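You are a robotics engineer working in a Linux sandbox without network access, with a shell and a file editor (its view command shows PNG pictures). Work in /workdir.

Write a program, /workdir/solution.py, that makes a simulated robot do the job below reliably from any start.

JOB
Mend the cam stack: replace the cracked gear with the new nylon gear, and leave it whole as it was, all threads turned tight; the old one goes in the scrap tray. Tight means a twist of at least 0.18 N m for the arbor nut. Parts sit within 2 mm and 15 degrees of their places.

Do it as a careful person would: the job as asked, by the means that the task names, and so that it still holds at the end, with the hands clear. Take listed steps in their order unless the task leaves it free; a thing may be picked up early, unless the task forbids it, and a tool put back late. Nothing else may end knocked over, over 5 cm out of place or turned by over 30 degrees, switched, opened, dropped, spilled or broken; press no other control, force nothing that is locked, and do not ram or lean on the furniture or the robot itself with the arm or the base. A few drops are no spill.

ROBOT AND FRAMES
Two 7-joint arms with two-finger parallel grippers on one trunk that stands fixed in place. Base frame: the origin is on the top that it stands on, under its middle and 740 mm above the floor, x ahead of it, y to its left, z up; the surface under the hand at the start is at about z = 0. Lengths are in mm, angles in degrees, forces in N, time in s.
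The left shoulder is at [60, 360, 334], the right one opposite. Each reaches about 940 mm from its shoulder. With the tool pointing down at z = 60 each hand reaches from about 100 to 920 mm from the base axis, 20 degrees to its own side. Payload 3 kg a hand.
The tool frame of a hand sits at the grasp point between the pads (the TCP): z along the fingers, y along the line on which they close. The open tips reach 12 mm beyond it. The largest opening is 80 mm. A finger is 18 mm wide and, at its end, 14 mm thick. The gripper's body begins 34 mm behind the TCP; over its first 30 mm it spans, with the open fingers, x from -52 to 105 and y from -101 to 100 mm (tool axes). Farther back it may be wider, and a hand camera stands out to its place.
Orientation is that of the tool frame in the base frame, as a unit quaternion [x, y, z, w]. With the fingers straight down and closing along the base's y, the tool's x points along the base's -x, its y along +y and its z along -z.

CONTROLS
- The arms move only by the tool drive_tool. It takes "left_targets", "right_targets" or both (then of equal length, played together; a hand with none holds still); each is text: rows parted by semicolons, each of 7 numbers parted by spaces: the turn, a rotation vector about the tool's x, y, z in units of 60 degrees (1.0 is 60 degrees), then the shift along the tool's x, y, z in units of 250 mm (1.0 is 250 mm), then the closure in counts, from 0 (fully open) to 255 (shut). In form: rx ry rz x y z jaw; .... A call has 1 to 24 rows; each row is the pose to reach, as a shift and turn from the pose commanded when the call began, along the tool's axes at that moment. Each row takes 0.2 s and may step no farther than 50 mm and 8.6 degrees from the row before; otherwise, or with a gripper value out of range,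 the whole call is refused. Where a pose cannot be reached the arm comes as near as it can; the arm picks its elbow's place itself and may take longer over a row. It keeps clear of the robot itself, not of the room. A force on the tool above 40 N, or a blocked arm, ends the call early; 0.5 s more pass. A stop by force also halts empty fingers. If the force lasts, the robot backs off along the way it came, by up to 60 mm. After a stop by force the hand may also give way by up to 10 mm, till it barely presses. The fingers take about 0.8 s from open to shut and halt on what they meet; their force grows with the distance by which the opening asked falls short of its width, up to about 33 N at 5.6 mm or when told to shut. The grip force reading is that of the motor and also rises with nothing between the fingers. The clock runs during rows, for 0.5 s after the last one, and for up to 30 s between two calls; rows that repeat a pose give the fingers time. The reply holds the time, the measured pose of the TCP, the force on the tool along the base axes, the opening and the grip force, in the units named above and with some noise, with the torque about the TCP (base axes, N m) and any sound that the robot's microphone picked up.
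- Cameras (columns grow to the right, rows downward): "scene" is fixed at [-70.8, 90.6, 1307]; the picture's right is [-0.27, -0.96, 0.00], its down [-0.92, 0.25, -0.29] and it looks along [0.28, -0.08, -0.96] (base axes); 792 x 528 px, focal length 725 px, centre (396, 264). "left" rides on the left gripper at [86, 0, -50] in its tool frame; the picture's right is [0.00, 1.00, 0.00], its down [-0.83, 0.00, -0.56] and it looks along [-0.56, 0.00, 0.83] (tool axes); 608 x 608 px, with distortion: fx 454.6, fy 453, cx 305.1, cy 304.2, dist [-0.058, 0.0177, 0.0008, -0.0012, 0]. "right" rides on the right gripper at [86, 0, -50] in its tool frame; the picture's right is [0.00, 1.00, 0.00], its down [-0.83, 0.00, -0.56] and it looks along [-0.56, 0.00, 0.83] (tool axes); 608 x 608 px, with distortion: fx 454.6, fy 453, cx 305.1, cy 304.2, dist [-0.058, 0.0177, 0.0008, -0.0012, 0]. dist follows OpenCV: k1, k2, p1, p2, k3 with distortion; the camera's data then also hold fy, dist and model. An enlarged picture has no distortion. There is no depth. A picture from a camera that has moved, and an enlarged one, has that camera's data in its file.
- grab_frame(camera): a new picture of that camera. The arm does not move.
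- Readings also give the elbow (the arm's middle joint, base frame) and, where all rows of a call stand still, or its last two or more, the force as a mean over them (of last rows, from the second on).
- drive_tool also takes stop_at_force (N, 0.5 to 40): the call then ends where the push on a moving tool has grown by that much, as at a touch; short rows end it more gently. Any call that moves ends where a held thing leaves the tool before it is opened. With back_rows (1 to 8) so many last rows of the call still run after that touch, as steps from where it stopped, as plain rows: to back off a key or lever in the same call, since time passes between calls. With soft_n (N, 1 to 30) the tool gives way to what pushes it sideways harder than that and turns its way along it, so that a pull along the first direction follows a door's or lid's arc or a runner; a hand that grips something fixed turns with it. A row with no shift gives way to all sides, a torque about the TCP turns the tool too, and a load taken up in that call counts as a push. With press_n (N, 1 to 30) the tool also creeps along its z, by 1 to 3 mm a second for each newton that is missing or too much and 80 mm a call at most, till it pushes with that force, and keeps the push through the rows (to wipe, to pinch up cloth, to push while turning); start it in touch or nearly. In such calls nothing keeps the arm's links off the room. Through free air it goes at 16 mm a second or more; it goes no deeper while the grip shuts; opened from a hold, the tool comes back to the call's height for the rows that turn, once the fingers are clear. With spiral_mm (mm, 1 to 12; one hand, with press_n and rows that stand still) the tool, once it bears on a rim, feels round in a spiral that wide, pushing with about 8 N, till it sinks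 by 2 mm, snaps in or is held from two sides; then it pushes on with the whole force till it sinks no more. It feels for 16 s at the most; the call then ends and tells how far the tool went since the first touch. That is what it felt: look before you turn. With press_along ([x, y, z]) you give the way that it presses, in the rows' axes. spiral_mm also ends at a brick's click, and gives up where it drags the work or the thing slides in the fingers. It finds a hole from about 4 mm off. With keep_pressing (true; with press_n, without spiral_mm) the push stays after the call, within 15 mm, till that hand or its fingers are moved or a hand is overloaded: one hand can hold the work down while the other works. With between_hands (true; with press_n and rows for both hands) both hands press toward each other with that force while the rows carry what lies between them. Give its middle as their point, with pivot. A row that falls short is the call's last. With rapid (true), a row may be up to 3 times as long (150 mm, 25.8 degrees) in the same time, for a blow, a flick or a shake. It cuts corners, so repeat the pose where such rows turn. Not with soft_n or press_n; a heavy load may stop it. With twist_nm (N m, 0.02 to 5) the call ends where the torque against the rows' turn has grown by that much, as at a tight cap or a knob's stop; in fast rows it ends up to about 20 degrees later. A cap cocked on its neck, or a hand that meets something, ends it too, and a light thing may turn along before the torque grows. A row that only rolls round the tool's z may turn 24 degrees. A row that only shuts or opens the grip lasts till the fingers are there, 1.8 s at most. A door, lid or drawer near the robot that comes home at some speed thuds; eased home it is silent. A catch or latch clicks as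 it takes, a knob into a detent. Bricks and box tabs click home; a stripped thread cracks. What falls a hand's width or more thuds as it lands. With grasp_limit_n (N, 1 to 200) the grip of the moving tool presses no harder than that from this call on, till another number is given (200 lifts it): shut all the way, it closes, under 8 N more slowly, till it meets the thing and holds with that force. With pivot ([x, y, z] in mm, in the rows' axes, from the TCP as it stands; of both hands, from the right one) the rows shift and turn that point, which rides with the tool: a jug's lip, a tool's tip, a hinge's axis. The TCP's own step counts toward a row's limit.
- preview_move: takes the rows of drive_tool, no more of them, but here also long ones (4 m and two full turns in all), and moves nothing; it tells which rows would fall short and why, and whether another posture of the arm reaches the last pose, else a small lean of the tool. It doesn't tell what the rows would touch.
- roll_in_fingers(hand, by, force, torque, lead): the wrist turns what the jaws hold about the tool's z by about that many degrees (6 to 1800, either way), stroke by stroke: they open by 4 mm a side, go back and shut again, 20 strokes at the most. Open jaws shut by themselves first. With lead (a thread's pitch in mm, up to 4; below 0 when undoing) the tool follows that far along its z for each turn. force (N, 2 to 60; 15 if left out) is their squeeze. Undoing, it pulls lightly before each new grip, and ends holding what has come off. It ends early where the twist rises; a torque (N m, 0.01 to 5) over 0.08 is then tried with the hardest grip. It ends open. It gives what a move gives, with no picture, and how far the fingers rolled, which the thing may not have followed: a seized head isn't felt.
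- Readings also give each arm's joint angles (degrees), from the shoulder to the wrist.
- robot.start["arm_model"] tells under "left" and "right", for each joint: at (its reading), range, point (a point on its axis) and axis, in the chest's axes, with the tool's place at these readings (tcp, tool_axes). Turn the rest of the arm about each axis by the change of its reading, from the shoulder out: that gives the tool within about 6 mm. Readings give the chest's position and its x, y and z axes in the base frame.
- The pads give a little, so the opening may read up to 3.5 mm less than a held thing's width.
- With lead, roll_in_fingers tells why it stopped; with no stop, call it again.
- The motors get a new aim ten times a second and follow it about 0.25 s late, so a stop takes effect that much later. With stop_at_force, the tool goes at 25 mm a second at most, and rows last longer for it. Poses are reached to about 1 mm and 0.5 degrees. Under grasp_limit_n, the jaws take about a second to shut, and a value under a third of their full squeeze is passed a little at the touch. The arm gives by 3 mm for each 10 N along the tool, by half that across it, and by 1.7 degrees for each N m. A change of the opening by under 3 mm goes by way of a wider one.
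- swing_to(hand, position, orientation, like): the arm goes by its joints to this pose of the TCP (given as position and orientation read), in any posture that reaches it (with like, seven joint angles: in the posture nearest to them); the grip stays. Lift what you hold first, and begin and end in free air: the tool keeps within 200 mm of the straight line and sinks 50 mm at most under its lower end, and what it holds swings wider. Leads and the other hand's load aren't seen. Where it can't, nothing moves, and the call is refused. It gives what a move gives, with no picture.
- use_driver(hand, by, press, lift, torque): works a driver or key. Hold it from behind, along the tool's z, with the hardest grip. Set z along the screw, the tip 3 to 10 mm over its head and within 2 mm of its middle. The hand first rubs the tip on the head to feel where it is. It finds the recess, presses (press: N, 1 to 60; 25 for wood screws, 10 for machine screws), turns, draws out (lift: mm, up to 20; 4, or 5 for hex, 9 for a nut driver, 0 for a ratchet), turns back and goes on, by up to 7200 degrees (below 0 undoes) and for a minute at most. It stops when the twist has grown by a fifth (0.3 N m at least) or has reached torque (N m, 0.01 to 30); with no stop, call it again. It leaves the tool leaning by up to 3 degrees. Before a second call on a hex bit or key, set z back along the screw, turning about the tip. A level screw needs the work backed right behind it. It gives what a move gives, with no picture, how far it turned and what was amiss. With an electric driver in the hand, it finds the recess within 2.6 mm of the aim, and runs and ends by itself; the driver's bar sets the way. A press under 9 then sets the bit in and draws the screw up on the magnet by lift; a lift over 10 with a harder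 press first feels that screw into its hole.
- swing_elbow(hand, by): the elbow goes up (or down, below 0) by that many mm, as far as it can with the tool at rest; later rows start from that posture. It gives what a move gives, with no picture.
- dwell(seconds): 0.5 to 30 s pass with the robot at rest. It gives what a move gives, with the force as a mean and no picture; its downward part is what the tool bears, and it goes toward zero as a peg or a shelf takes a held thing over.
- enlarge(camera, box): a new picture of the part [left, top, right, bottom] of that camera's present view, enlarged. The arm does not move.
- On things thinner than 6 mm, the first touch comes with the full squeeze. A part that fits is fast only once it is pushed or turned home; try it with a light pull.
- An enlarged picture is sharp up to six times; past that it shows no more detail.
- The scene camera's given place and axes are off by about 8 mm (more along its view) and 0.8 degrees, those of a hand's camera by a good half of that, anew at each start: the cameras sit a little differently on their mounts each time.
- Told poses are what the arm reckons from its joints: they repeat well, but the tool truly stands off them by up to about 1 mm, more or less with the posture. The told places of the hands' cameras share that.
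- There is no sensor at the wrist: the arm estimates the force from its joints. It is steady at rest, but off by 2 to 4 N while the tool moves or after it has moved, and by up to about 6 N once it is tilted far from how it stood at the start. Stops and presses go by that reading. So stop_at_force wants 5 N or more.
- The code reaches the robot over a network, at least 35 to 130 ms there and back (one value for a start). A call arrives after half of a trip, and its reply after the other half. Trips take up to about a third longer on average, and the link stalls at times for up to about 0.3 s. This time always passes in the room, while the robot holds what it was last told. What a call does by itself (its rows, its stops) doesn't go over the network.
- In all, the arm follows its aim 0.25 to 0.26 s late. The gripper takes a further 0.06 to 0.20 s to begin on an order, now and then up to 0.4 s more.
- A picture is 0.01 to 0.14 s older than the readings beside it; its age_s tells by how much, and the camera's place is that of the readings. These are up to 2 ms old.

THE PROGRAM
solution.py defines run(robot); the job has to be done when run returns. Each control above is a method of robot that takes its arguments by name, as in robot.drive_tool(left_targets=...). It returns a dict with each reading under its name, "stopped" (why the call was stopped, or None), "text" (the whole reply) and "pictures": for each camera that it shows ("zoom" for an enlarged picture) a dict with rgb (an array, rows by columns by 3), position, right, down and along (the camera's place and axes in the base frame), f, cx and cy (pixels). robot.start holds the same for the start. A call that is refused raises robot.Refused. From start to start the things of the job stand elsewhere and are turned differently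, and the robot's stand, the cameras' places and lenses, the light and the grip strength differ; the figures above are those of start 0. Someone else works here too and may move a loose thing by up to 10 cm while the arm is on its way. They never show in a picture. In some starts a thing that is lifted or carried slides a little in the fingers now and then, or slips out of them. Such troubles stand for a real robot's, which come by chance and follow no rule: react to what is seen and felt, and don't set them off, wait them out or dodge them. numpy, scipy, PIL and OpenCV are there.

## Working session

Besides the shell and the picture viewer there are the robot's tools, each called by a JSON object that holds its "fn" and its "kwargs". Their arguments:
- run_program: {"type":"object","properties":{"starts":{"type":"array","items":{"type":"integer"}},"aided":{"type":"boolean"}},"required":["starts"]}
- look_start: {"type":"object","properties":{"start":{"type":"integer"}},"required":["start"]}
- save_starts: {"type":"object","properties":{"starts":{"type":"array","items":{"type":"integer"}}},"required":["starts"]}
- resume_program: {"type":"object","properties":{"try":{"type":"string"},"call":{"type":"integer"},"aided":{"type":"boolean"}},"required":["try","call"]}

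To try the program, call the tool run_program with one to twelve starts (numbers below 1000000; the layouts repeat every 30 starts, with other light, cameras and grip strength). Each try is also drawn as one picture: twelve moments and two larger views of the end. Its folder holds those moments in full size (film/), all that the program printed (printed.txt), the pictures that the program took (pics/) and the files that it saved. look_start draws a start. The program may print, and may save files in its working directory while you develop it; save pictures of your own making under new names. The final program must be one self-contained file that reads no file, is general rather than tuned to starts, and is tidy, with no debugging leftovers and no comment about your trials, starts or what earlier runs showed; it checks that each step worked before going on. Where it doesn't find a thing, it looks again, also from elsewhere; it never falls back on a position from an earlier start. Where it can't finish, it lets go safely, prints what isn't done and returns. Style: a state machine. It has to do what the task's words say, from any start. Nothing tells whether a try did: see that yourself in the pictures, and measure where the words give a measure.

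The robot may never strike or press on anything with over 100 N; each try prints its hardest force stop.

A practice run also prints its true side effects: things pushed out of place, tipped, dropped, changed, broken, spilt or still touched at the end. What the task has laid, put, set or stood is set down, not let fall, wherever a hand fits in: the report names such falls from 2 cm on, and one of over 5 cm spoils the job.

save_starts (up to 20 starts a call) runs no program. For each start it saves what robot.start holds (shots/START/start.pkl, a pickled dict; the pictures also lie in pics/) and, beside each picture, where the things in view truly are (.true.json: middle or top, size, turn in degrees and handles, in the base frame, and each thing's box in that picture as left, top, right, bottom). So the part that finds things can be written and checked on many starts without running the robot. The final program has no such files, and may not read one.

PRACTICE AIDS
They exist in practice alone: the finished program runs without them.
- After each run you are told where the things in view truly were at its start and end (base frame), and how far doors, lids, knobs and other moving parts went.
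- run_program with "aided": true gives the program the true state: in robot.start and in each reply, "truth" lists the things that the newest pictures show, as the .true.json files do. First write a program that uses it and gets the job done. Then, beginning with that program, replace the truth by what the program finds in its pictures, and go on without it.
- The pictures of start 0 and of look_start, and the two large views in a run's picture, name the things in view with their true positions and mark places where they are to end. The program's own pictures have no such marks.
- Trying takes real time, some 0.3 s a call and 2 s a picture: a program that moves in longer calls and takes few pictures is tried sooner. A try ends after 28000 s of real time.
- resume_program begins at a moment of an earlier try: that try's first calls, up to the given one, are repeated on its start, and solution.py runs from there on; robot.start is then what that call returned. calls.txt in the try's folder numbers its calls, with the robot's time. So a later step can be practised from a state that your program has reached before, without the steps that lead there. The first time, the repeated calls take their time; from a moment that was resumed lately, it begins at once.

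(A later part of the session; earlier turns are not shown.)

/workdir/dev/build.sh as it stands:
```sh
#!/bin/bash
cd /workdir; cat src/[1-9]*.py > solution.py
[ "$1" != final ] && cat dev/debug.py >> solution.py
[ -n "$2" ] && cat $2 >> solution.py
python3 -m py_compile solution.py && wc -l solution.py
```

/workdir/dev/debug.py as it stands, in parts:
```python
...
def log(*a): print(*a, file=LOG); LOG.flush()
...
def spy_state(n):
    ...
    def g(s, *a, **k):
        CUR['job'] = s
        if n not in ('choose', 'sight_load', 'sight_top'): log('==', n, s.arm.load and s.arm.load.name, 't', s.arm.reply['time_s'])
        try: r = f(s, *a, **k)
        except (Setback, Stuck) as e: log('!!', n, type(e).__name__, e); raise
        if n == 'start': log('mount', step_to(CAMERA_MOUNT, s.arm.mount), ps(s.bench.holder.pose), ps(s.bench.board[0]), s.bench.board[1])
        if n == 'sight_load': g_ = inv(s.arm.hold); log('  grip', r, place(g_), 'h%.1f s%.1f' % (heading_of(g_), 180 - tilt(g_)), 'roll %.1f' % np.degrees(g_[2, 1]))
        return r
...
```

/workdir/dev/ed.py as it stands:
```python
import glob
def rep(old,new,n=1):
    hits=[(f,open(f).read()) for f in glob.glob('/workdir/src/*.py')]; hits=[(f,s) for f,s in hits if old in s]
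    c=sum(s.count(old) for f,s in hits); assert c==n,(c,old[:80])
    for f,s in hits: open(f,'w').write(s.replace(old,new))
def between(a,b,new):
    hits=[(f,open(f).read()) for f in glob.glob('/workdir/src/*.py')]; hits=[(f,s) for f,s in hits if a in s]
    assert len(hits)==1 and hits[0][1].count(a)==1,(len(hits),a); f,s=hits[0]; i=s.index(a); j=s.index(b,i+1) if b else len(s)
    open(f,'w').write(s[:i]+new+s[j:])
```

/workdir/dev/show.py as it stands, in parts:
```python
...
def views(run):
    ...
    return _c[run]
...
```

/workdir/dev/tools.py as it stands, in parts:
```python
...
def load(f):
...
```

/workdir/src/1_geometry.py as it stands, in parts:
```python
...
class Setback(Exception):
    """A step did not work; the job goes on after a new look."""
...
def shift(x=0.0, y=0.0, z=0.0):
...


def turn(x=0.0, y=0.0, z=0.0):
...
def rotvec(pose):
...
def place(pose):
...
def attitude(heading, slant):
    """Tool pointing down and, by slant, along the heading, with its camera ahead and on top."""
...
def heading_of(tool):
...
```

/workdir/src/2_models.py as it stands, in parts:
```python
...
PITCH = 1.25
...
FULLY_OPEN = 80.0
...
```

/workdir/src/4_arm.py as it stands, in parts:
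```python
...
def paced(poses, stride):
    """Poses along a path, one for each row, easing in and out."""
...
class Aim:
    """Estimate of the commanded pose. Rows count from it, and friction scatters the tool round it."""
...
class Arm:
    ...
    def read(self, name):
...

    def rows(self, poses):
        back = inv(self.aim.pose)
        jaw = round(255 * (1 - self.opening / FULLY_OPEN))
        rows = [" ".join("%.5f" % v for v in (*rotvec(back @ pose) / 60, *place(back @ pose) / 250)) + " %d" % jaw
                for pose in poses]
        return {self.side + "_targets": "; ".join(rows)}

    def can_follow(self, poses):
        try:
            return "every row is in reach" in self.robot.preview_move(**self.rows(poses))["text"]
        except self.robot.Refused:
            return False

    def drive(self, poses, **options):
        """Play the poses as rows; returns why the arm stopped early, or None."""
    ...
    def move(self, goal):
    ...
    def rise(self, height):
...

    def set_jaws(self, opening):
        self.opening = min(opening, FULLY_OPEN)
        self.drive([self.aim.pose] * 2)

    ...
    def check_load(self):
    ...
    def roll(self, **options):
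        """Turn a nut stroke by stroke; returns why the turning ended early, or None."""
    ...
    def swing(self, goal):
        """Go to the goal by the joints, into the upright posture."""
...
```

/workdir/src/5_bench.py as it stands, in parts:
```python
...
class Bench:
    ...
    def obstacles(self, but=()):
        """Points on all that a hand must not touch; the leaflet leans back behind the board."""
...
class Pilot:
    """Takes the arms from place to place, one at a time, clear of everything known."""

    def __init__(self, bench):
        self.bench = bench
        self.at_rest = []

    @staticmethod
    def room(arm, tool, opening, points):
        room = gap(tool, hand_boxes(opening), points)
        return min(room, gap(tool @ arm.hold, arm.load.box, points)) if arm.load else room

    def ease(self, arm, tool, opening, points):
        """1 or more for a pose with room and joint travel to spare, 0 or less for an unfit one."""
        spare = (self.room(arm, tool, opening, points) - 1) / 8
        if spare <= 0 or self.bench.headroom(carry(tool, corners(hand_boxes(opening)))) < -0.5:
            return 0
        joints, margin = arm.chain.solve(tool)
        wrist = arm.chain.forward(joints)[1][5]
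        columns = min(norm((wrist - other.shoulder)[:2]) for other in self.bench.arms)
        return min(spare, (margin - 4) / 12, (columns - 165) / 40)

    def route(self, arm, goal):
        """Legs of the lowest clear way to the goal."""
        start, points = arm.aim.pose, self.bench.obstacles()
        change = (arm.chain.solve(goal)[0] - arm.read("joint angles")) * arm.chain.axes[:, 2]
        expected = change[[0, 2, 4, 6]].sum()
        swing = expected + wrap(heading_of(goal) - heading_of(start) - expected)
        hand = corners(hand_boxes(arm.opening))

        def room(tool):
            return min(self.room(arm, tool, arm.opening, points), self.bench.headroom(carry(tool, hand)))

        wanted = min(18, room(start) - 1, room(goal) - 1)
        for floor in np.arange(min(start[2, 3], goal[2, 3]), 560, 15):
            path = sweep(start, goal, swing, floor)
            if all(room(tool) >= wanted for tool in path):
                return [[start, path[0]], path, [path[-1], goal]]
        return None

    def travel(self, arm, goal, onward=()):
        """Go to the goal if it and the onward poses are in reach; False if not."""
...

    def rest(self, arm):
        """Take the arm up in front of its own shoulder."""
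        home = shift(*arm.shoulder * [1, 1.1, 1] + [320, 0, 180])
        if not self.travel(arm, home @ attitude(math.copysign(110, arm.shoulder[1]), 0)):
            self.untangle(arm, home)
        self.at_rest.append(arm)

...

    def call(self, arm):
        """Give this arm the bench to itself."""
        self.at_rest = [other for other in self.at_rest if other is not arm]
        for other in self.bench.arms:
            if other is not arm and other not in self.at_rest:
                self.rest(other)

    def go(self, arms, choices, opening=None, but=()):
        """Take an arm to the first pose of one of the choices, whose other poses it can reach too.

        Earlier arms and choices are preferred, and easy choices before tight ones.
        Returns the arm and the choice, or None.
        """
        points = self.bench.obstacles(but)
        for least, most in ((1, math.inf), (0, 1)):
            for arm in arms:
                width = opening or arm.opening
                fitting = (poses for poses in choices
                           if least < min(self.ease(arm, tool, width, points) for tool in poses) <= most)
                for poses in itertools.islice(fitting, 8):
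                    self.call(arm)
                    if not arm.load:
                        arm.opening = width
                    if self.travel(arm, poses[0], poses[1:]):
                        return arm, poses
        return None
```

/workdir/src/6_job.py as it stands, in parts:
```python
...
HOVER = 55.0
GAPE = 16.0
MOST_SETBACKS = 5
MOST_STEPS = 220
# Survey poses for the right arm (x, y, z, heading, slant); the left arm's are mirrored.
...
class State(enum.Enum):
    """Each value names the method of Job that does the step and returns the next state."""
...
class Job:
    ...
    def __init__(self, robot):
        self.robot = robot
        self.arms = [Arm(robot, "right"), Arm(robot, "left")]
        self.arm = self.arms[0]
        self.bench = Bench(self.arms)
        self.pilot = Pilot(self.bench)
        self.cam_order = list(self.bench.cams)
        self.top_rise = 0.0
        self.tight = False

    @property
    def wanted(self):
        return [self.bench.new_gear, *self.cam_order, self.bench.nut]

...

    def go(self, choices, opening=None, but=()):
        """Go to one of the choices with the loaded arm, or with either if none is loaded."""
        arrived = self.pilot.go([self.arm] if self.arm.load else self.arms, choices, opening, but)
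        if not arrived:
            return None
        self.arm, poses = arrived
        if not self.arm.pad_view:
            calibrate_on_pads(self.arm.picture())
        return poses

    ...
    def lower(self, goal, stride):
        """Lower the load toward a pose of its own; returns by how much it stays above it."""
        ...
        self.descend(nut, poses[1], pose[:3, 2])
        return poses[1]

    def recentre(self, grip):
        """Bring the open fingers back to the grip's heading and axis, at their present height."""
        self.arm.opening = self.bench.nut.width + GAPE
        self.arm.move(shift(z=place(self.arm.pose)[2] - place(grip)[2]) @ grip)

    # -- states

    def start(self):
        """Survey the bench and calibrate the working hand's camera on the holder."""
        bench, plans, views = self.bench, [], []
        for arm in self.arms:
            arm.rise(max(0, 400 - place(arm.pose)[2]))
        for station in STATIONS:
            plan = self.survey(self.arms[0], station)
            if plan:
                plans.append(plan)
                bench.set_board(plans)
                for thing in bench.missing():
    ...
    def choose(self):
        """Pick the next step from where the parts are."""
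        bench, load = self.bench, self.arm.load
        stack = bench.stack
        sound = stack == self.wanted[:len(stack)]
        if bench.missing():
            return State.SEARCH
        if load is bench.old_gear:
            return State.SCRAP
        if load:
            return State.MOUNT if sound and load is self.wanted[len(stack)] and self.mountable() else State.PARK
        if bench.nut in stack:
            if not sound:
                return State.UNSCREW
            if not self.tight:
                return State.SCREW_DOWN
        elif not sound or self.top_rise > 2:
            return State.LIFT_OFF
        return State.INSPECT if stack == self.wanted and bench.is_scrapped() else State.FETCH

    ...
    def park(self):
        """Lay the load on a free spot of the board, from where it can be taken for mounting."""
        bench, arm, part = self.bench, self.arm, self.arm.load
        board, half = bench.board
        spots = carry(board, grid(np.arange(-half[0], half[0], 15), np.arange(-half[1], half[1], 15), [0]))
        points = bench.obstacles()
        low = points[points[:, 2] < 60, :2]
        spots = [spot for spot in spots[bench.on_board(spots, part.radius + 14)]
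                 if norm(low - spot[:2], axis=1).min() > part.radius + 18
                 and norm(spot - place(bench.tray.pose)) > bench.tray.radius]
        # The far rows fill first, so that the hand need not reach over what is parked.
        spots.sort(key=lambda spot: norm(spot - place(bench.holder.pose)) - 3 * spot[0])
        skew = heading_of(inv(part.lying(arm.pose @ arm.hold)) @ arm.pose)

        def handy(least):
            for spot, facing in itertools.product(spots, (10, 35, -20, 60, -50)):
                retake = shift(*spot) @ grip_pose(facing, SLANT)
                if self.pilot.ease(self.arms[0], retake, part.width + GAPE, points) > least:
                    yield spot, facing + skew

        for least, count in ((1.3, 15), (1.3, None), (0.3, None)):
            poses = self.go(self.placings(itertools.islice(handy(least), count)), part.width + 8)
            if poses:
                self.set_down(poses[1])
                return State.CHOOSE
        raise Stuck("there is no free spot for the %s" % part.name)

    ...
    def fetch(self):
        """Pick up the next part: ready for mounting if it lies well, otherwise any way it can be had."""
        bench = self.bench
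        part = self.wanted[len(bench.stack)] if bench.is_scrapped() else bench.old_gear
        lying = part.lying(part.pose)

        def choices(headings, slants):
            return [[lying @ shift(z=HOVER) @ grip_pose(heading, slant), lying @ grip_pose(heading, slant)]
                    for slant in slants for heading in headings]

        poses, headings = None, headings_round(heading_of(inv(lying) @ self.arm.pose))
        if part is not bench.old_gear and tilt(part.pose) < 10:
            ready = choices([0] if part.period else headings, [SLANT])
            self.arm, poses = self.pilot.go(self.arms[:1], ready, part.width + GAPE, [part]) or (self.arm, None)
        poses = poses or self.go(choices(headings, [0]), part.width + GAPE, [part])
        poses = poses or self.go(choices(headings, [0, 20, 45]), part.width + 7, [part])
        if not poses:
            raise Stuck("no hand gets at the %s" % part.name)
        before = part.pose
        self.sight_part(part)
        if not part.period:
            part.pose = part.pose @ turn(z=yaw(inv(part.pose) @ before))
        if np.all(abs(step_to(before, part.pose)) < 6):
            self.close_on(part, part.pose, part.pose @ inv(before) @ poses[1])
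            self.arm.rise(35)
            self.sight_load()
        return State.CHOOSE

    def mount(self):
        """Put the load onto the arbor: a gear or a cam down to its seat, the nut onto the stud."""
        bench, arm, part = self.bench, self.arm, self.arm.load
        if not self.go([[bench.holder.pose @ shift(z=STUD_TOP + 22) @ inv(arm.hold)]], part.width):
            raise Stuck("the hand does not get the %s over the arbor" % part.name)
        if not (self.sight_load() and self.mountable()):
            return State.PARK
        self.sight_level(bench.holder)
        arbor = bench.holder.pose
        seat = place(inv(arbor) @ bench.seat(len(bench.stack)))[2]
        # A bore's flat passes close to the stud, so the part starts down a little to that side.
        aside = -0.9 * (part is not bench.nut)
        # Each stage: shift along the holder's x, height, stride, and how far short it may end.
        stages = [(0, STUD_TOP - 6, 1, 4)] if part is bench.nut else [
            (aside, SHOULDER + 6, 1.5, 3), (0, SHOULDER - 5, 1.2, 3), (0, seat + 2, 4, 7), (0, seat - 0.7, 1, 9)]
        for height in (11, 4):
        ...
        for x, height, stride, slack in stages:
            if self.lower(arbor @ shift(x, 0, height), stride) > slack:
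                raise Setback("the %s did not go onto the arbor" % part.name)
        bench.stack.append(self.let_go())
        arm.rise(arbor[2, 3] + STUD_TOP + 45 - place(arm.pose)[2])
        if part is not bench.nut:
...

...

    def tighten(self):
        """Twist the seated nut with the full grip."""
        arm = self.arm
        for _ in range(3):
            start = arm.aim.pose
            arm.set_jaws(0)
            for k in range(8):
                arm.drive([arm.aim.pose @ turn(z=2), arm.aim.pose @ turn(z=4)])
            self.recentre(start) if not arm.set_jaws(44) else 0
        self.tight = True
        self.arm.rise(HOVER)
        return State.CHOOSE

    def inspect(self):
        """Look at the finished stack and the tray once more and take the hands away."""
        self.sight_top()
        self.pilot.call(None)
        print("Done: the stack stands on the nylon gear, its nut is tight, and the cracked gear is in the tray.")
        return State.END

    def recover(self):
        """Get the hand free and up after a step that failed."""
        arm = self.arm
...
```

```bash
cd /workdir && cut -c1-260 runs/014_start5/log.txt | awk '/== screw_down/{c++} c>=1' | head -70; grep "==" runs/014_start5/log.txt | tr '\n' ';'
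```

```text
== screw_down None t 616.4
    drive r t618.2  [268.8, 119.2, 156.5] h-0.5 s40.1 F [-1.6, 0.6, -0.9] Tz 0.1 w 80.0 q [64, 12, 11, 134, -68, 45, -51]  
  v63 fit_level arbor holder 0.80 (269.4 119.0 10.3 y-0.1 t0.0) 0.0s
  v63 on_arbor arbor nut 0.88 rise 7.55 (0.2 0.4 91.5 y-2.5 t0.0)
    drive r t622.4  [269.3, 119.2, 139.1] h-64.8 s0.3 F [0.2, 0.8, 1.6] Tz 0.17 w 43.0 q [50, 14, 16, 133, -7, 34, -44]  
    drive r t623.4  [269.2, 119.4, 134.2] h-65.3 s0.3 F [0.1, 1.1, 1.3] Tz 0.09 w 43.0 q [50, 15, 16, 133, -7, 33, -43]  
    drive r t625.0 {'stop': 8} [269.6, 118.9, 118.3] h-65.3 s0.1 F [1.0, 0.3, 1.5] Tz 0.08 w 43.0 q [50, 17, 16, 133, -9, 31, -42]  
    drive r t625.9 {'stop': 8} [269.8, 119.0, 115.7] h-65.3 s0.1 F [0.9, -0.4, 1.2] Tz 0.24 w 43.0 q [50, 18, 16, 133, -9, 31, -42]  
    roll_ r t680.0 {'by': 810, 'forc': 30, 'lead': 1.25, 'torq': 0.24} [268.9, 118.7, 113.3] h-155.6 s0.7 F [1.4, -0.3, 1.2] Tz 0.18 w 42.1 q [70, 17, -3, 133, 1, 30, 42]  ['fingers rolled: 810.0', 'strokes: 6']
    drive r t683.5  [268.9, 118.6, 113.2] h-65.3 s0.2 F [0.1, 0.4, -1.4] Tz 0.12 w 43.2 q [53, 18, 13, 133, -8, 30, -43]  
    roll_ r t737.6 {'by': 810, 'forc': 30, 'lead': 1.25, 'torq': 0.24} [270.3, 119.5, 111.8] h-155.8 s0.9 F [0.5, -0.7, 0.7] Tz 0.0 w 42.0 q [69, 17, -3, 133, 0, 30, 42]  ['fingers rolled: 810.0', 'strokes: 6']
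    drive r t741.2  [269.7, 119.0, 111.8] h-64.9 s0.3 F [1.1, -0.5, 1.8] Tz 0.04 w 43.0 q [52, 18, 14, 133, -9, 30, -43]  
    roll_ r t789.5 {'by': 810, 'forc': 30, 'lead': 1.25, 'torq': 0.24} [269.9, 120.1, 109.9] h-86.9 s0.3 F [0.0, 0.3, 2.6] Tz 0.09 w 42.1 q [60, 18, 6, 133, -4, 30, -24] the twist at the wrist rose to the torque asked for ['fingers rolled: 544.0', 'strokes: 6'
    drive r t791.2  [269.6, 119.0, 109.8] h-65.3 s0.4 F [0.0, 0.2, 1.5] Tz 0.21 w 43.2 q [56, 18, 10, 133, -6, 30, -44]  
== tighten None t 791.2
    drive r t792.4  [269.8, 119.0, 109.8] h-65.3 s0.2 F [1.2, 0.5, 1.1] Tz 0.13 w 26.8 q [56, 18, 10, 133, -6, 30, -44]  
    drive r t793.4  [269.6, 119.3, 109.9] h-68.7 s0.4 F [4.1, 2.5, 1.1] Tz 0.52 w 26.8 q [56, 18, 10, 133, -6, 30, -41]  
    drive r t794.3  [269.7, 119.1, 109.9] h-72.4 s0.3 F [1.1, -0.2, 2.9] Tz 0.53 w 26.8 q [57, 18, 9, 133, -5, 29, -38]  
    drive r t795.3  [269.6, 119.3, 109.9] h-76.4 s0.3 F [3.4, 1.8, 1.0] Tz 0.68 w 26.7 q [58, 18, 8, 133, -5, 29, -34]  
    drive r t796.2  [269.7, 119.0, 109.8] h-80.7 s0.2 F [0.6, -1.0, 2.1] Tz 0.42 w 26.7 q [58, 18, 8, 133, -4, 29, -30]  
    drive r t797.2  [269.7, 119.0, 109.8] h-84.6 s0.2 F [0.5, -1.1, 1.1] Tz 0.38 w 26.9 q [59, 18, 7, 133, -4, 29, -26]  
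    drive r t798.2  [269.7, 119.1, 109.8] h-89.0 s0.2 F [-0.3, -0.7, -0.2] Tz 0.38 w 26.7 q [60, 18, 6, 133, -4, 29, -22]  
    drive r t799.1  [269.7, 119.1, 109.8] h-92.8 s0.2 F [0.8, 0.1, 0.9] Tz 0.43 w 26.8 q [60, 18, 6, 133, -4, 29, -18]  
    drive r t800.1  [269.7, 119.1, 109.8] h-96.5 s0.2 F [1.9, 0.5, 2.3] Tz 0.6 w 26.9 q [61, 18, 5, 133, -3, 29, -15]  
    drive r t801.3  [269.6, 119.1, 109.8] h-97.5 s0.2 F [1.3, 0.6, 1.2] Tz 0.07 w 43.8 q [61, 18, 5, 133, -3, 29, -14]  
    drive r t803.2  [269.7, 119.0, 110.7] h-65.3 s0.1 F [-0.5, 0.4, 1.9] Tz 0.13 w 43.8 q [55, 18, 11, 133, -7, 30, -44]  
    drive r t804.4  [270.1, 118.8, 109.4] h-65.3 s0.1 F [1.6, 2.7, 2.0] Tz 0.08 w 27.3 q [55, 18, 11, 133, -7, 30, -44]  
    drive r t806.1  [270.0, 118.9, 109.4] h-69.0 s0.0 F [-0.1, -0.3, 0.5] Tz 0.17 w 27.2 q [55, 18, 11, 133, -6, 30, -40]  
    drive r t807.8  [270.0, 118.7, 109.6] h-72.9 s0.0 F [4.0, -1.4, 1.3] Tz 0.17 w 27.0 q [56, 18, 10, 133, -6, 30, -36]  
    drive r t808.8  [270.0, 118.8, 109.9] h-76.6 s0.0 F [0.6, 0.6, 1.2] Tz 0.36 w 26.8 q [56, 18, 10, 133, -6, 30, -33]  
    drive r t809.8  [269.8, 118.8, 110.1] h-80.6 s0.2 F [1.7, -1.1, 1.8] Tz 0.39 w 26.7 q [57, 18, 9, 133, -6, 30, -29]  
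    drive r t810.7  [269.9, 118.7, 110.3] h-84.9 s0.2 F [1.3, 0.9, 0.7] Tz 0.23 w 26.7 q [58, 18, 8, 133, -5, 30, -25]  
    drive r t811.7  [269.8, 118.8, 110.4] h-88.5 s0.1 F [0.2, 0.1, 1.0] Tz 0.32 w 26.8 q [58, 18, 8, 133, -5, 30, -22]  
    drive r t813.4  [269.9, 119.0, 110.5] h-93.1 s0.0 F [0.9, 1.0, 1.1] Tz -0.03 w 26.7 q [61, 18, 5, 133, -3, 30, -19]  
    drive r t815.1  [269.8, 118.7, 110.6] h-96.6 s0.2 F [-0.6, -0.4, 0.8] Tz 0.23 w 26.8 q [62, 18, 4, 133, -3, 30, -15]  
    drive r t816.3  [269.8, 118.7, 109.3] h-97.2 s0.2 F [0.0, -0.8, 1.0] Tz -0.07 w 43.8 q [62, 18, 4, 133, -2, 29, -15]  
    drive r t818.2  [269.5, 118.6, 109.1] h-65.1 s0.2 F [-0.5, 0.0, 1.9] Tz 0.02 w 43.8 q [56, 18, 10, 133, -6, 30, -44]  
    drive r t819.6  [269.7, 118.7, 109.2] h-65.3 s0.2 F [-0.4, -1.4, 3.6] Tz 0.13 w 27.3 q [56, 18, 10, 133, -6, 30, -44]  
    drive r t820.6  [269.7, 118.8, 109.2] h-68.9 s0.1 F [0.1, 0.6, 1.7] Tz 0.22 w 27.3 q [56, 18, 9, 133, -6, 30, -40]  
    drive r t821.5  [269.7, 118.9, 109.2] h-73.0 s0.2 F [0.2, 0.5, 1.4] Tz 0.14 w 27.0 q [57, 18, 9, 133, -6, 30, -37]  
    drive r t822.5  [269.6, 119.1, 109.2] h-76.6 s0.2 F [0.8, 0.8, 1.3] Tz 0.31 w 27.0 q [58, 18, 8, 133, -5, 30, -33]  
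    drive r t823.5  [269.6, 119.1, 109.2] h-80.3 s0.1 F [1.0, 1.6, 1.6] Tz 0.56 w 26.9 q [58, 18, 8, 133, -5, 30, -30]  
    drive r t824.4  [269.7, 119.2, 109.1] h-84.5 s0.2 F [1.5, 0.4, -0.6] Tz 0.37 w 26.9 q [59, 18, 7, 133, -4, 30, -26]  
    drive r t825.4  [269.7, 119.1, 109.1] h-88.5 s0.2 F [2.7, 2.0, 1.7] Tz 0.45 w 27.0 q [59, 18, 7, 133, -4, 30, -22]  
    drive r t826.3  [269.7, 119.0, 109.1] h-92.9 s0.2 F [0.3, 0.6, 2.0] Tz 0.39 w 26.9 q [60, 18, 6, 133, -4, 30, -18]  
    drive r t827.3  [269.8, 119.0, 109.1] h-96.8 s0.1 F [0.2, 0.3, 2.1] Tz 0.38 w 26.9 q [61, 18, 5, 133, -3, 30, -14]  
    drive r t828.7  [269.7, 119.0, 109.0] h-97.3 s0.1 F [0.7, 0.6, 2.3] Tz 0.09 w 43.9 q [61, 18, 5, 133, -3, 30, -14]  
    drive r t830.6  [269.4, 119.1, 109.1] h-65.3 s0.1 F [0.7, 1.0, 1.1] Tz 0.09 w 43.9 q [54, 18, 11, 133, -7, 30, -44]  
    drive r t832.2  [269.6, 119.2, 164.2] h-65.3 s0.1 F [0.6, 0.3, -0.1] Tz 0.01 w 43.9 q [53, 11, 13, 133, -4, 37, -46]  
== inspect None t 832.2
    drive r t836.2  [268.5, 118.5, 157.1] h-0.3 s40.1 F [-1.6, -0.6, 0.6] Tz 0.09 w 80.0 q [64, 12, 10, 134, -68, 44, -50]  
  v64 fit_level arbor holder 0.80 (269.3 118.4 10.5 y-1.1 t0.0) 0.0s
  v64 on_arbor arbor nut 0.85 rise 0.12 (0.2 0.4 84.1 y2.5 t0.0)
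    drive r t841.2  [379.8, -396.4, 513.4] h-110.1 s0.2 F [0.7, -1.2, 1.1] Tz -0.05 w 80.0 q [24, -45, -19, 129, -13, 94, -61]  
    drive r t842.0  [379.9, -396.3, 513.4] h-110.1 s0.2 F [0.5, -1.3, 1.0] Tz -0.02 w 80.0 q [24, -45, -19, 129, -13, 94, -61]  
== start None t 0.0;== unscrew None t 20.4;== park arbor nut t 220.1;== lift_off None t 240.2;== park black cam t 253.9;== lift_off None t 269.3;== park green cam t 286.1;== lift_off None t 299.8;== park blue cam t 314.2;== lift_off None t 330.9;== park red cam t 348.6;== lift_off None t 361.7;== scrap cracked gear t 377.8;== fetch None t 389.5;== park nylon gear t 411.0;== fetch None t 426.6;== mount nylon gear t 443.2;== fetch None t 464.2;== mount red cam t 474.8;== fetch None t 494.0;== mount blue cam t 506.8;== fetch None t 529.9;== mount green cam t 539.9;== fetch None t 559.2;== mount black cam t 571.6;== fetch None t 592.2;== mount arbor nut t 602.8;== screw_down None t 616.4;== tighten None t 791.2;== inspect None t 832.2;
```

```bash
cd /workdir && python3 - <<'E'
import pickle
V=pickle.load(open('runs/014_start5/views.pkl','rb'))
for n in (63,64):
    for t in V[n]['reply']['truth']:
        if 'nut' in str(t.get('name')) or 'holder' in str(t.get('name')): print(n,t)
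print(V[64]['reply'].keys())
E
ls runs/014_start5; grep roll_ runs/014_start5/log.txt | cut -c150-; grep -n roll runs/014_start5/calls.txt | cut -c1-200; tail -3 runs/014_start5/calls.txt | cut -c1-200
```

```text
63 {'name': 'arbor nut', 'centre': [270.0, 120.0, 110.0], 'size': [28.0, 28.0, 15.0], 'yaw': -32.0, 'tilt': 0, 'foot_top_z': [102.0, 117.0]}
63 {'name': 'cam arbor holder', 'centre': [270.0, 120.0, 59.0], 'size': [120.0, 96.0, 96.0], 'yaw': -90.0, 'tilt': 0, 'foot_top_z': [11.0, 107.0]}
64 {'name': 'arbor nut', 'centre': [270.0, 119.0, 102.0], 'size': [28.0, 28.0, 15.0], 'yaw': -66.0, 'tilt': 0, 'foot_top_z': [95.0, 110.0]}
64 {'name': 'cam arbor holder', 'centre': [270.0, 119.0, 59.0], 'size': [120.0, 96.0, 96.0], 'yaw': -91.0, 'tilt': 0, 'foot_top_z': [11.0, 107.0]}
dict_keys(['stopped', 'text', 'time_s', 'left_position', 'left_orientation', 'left_force', 'left_mean force', 'left_wrist_torque', 'left_width', 'left_gripper_force', 'left_joint angles', 'left_elbow', 'right_position', 'right_orientation', 'right_force', 'right_mean force', 'right_wrist_torque', 'right_width', 'right_gripper_force', 'right_joint angles', 'right_elbow', "right joints allow a turn about the tool's z of", 'chest position', 'chest axes', 'truth'])
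calls.txt
film
film.png
log.txt
pics
printed.txt
solution.py
views.pkl
 34, -119]  ['fingers rolled: -810.0', 'strokes: 6']
, 36, -114]  ['fingers rolled: -810.0', 'strokes: 6']
, 45, -194] it has come off its thread and is still held ['fingers rolled: -720.0', 'strokes: 5']
, -3, 133, 1, 30, 42]  ['fingers rolled: 810.0', 'strokes: 6']
 -3, 133, 0, 30, 42]  ['fingers rolled: 810.0', 'strokes: 6']
6, 133, -4, 30, -24] the twist at the wrist rose to the torque asked for ['fingers rolled: 544.0', 'strokes: 6']
30:30 96.7 s roll_in_fingers
32:32 164.3 s roll_in_fingers
34:34 217.4 s roll_in_fingers
329:329 680.0 s roll_in_fingers
331:331 737.6 s roll_in_fingers
333:333 789.5 s roll_in_fingers
372 836.5 s preview_move
373 841.2 s drive_tool
374 842.0 s drive_tool
```

```bash
cd /workdir && python3 - <<'E'
exec(open('dev/ed.py').read())
between('''    def rows(self, poses):''','''    def can_follow''','''    def rows(self, poses):
        """The poses as this hand's rows; a turn may run on past half a circle."""
        back, spin, rows = inv(self.aim.pose), np.zeros(3), []
        jaw = round(255 * (1 - self.opening / FULLY_OPEN))
        for pose in poses:
            short = rotvec(back @ pose)
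            ways = np.array([short, short * (1 - 360 / max(norm(short), 1e-6))])
            spin = ways[norm(ways - spin, axis=1).argmin()] if norm(spin) > 90 else short
            rows.append(" ".join("%.5f" % v for v in (*spin / 60, *place(back @ pose) / 250)) + " %d" % jaw)
        return {self.side + "_targets": "; ".join(rows)}

''')
rep('''    def set_jaws(self, opening):''','''    def feel_round(self):
        """Bear down on a rim and feel round in a small spiral until the load sinks."""
        self.drive([self.aim.pose] * 3, press_n=8, spiral_mm=3, press_along=(-self.pose[2, :3]).tolist())
        self.aim = Aim(self.pose)
        self.check_load()

    def set_jaws(self, opening):''')
between('''    def rest(self, arm):''','''    def call(self, arm):''','''    @staticmethod
    def home(arm):
        """A pose high in front of the arm's own shoulder."""
        heading = math.copysign(110, arm.shoulder[1])
        return shift(*arm.shoulder * [1, 1.1, 1] + [320, 0, 180]) @ attitude(heading, 0)

    def rest(self, arm):
        if not self.travel(arm, self.home(arm)):
            self.untangle(arm)
        self.at_rest.append(arm)

    def untangle(self, arm):
        """Rise as far as the arm will, then swing it home by its joints, into its upright posture."""
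        arm.drive(paced([arm.aim.pose, shift(z=max(0, 400 - arm.pose[2, 3])) @ arm.aim.pose], 30))
        arm.check_load()
        if arm.pose[2, 3] < 230:
            raise Setback("the %s arm cannot rise" % arm.side)
        arm.swing(self.home(arm))

''')
between('''    def go(self, arms, choices, opening=None, but=()):''','''        return None
''' if 0 else None,'''    def fitting(self, arm, choices, opening, points):
        """The first few choices that are easy for the arm, then the first few that are tight."""
        for least, most in ((1, math.inf), (0, 1)):
            yield from itertools.islice(
                (poses for poses in choices
                 if least < min(self.ease(arm, tool, opening, points) for tool in poses) <= most), 8)

    def go(self, arms, choices, opening, but=()):
        """Take an arm to the first pose of one of the choices, whose other poses it can reach too.

        Earlier arms and choices are preferred. Returns the arm and the choice, or None.
        """
        points = self.bench.obstacles(but)
        for arm, afresh in itertools.product(arms, (False, True)):
            for count, poses in enumerate(self.fitting(arm, choices, opening, points)):
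                self.call(arm)
                if afresh and count == 0:
                    self.untangle(arm)
                if not arm.load:
                    arm.opening = opening
                if self.travel(arm, poses[0], poses[1:]):
                    return arm, poses
        return None


''')
between('''    def recentre(self, grip):''','''    # -- states''','''    def recentre(self, grip):
        """Bring the open fingers back onto the grip's axis, at their present height and heading."""
        arm = self.arm
        arm.opening = self.bench.nut.width + GAPE
        arm.move(shift(*place(grip)[:2], place(arm.pose)[2]) @ attitude(heading_of(arm.pose), 0))

    def slide_on(self, goal, stride, slack):
        """Lower the load along the arbor, feeling for the way if it catches; True if it got there."""
        arm = self.arm
        if self.lower(goal, stride) <= slack:
            return True
        arm.feel_round()
        held = arm.pose @ arm.hold
        arm.hold = inv(arm.pose) @ shift(*(place(goal) - place(held))[:2]) @ held
        return self.lower(goal, stride) <= slack

''')
rep('''            if self.lower(arbor @ shift(x, 0, height), stride) > slack:
                raise Setback("the %s did not go onto the arbor" % part.name)
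''','''            if not self.slide_on(arbor @ shift(x, 0, height), stride, slack):
                self.misfits += 1
                raise Setback("the %s did not go onto the arbor" % part.name)
        self.misfits = 0
''')
rep('''        arbor = bench.holder.pose
''','''        arbor = bench.holder.pose @ turn(z=RETRY_SPINS[self.misfits % len(RETRY_SPINS)])
''')
rep('''        self.tight = False

    @property''','''        self.tight = False
        self.misfits = 0
        self.awkward_spots = []

    @property''')
rep('''MOST_SETBACKS = 5
''','''SEATED = 3.5
RETRY_SPINS = (0, 7, -7)
MOST_SETBACKS = 12
''')
rep('self.top_rise > 2','self.top_rise > SEATED',2)
rep('''                 and norm(spot - place(bench.tray.pose)) > bench.tray.radius]''','''                 and norm(spot - place(bench.tray.pose)) > bench.tray.radius
                 and all(norm(spot - awkward) > 40 for awkward in self.awkward_spots)]''')
rep('''part.width + GAPE, [part]) or (self.arm, None)
''','''part.width + GAPE, [part]) or (self.arm, None)
            if not poses:
                self.awkward_spots.append(place(lying))
''')
rep("def go(self, choices, opening=None, but=()):","def go(self, choices, opening, but=()):")
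between('''    def tighten(self):''','''    def inspect(self):''','''    def tighten(self):
        """Twist the seated nut with the full grip."""
        arm = self.arm
        grip = arm.aim.pose
        NUT(self)
        arm.roll(by=90, force=30, lead=PITCH, torque=0.36)
        self.recentre(grip)
        NUT(self)
        for _ in range(2):
            if arm.read("joint angles")[6] > 50:
                arm.move(arm.aim.pose @ turn(z=-70))
            arm.set_jaws(0)
            for k in range(8):
                arm.drive([arm.aim.pose @ turn(z=2), arm.aim.pose @ turn(z=4)])
            arm.set_jaws(44)
            self.recentre(grip)
            NUT(self)
        self.tight = True
        self.arm.rise(HOVER)
        return State.CHOOSE

''')
E
cat >> dev/debug.py <<'E'
def NUT(job):
    o = job.robot.r.grab_frame(camera=job.arm.side)
    log('  TRUTH', [(t['name'], t['yaw'], t['foot_top_z']) for t in o.get('truth', []) if 'arbor' in t['name']])
E
sed -i "s/CUR\['job'\] = s/CUR['job'] = s/" dev/debug.py; dev/build.sh; sed -n '/def fitting/,$p' src/5_bench.py
```

```text
1569 solution.py
    def fitting(self, arm, choices, opening, points):
        """The first few choices that are easy for the arm, then the first few that are tight."""
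        for least, most in ((1, math.inf), (0, 1)):
            yield from itertools.islice(
                (poses for poses in choices
                 if least < min(self.ease(arm, tool, opening, points) for tool in poses) <= most), 8)

    def go(self, arms, choices, opening, but=()):
        """Take an arm to the first pose of one of the choices, whose other poses it can reach too.

        Earlier arms and choices are preferred. Returns the arm and the choice, or None.
        """
        points = self.bench.obstacles(but)
        for arm, afresh in itertools.product(arms, (False, True)):
            for count, poses in enumerate(self.fitting(arm, choices, opening, points)):
                self.call(arm)
                if afresh and count == 0:
                    self.untangle(arm)
                if not arm.load:
                    arm.opening = opening
                if self.travel(arm, poses[0], poses[1:]):
                    return arm, poses
        return None
```

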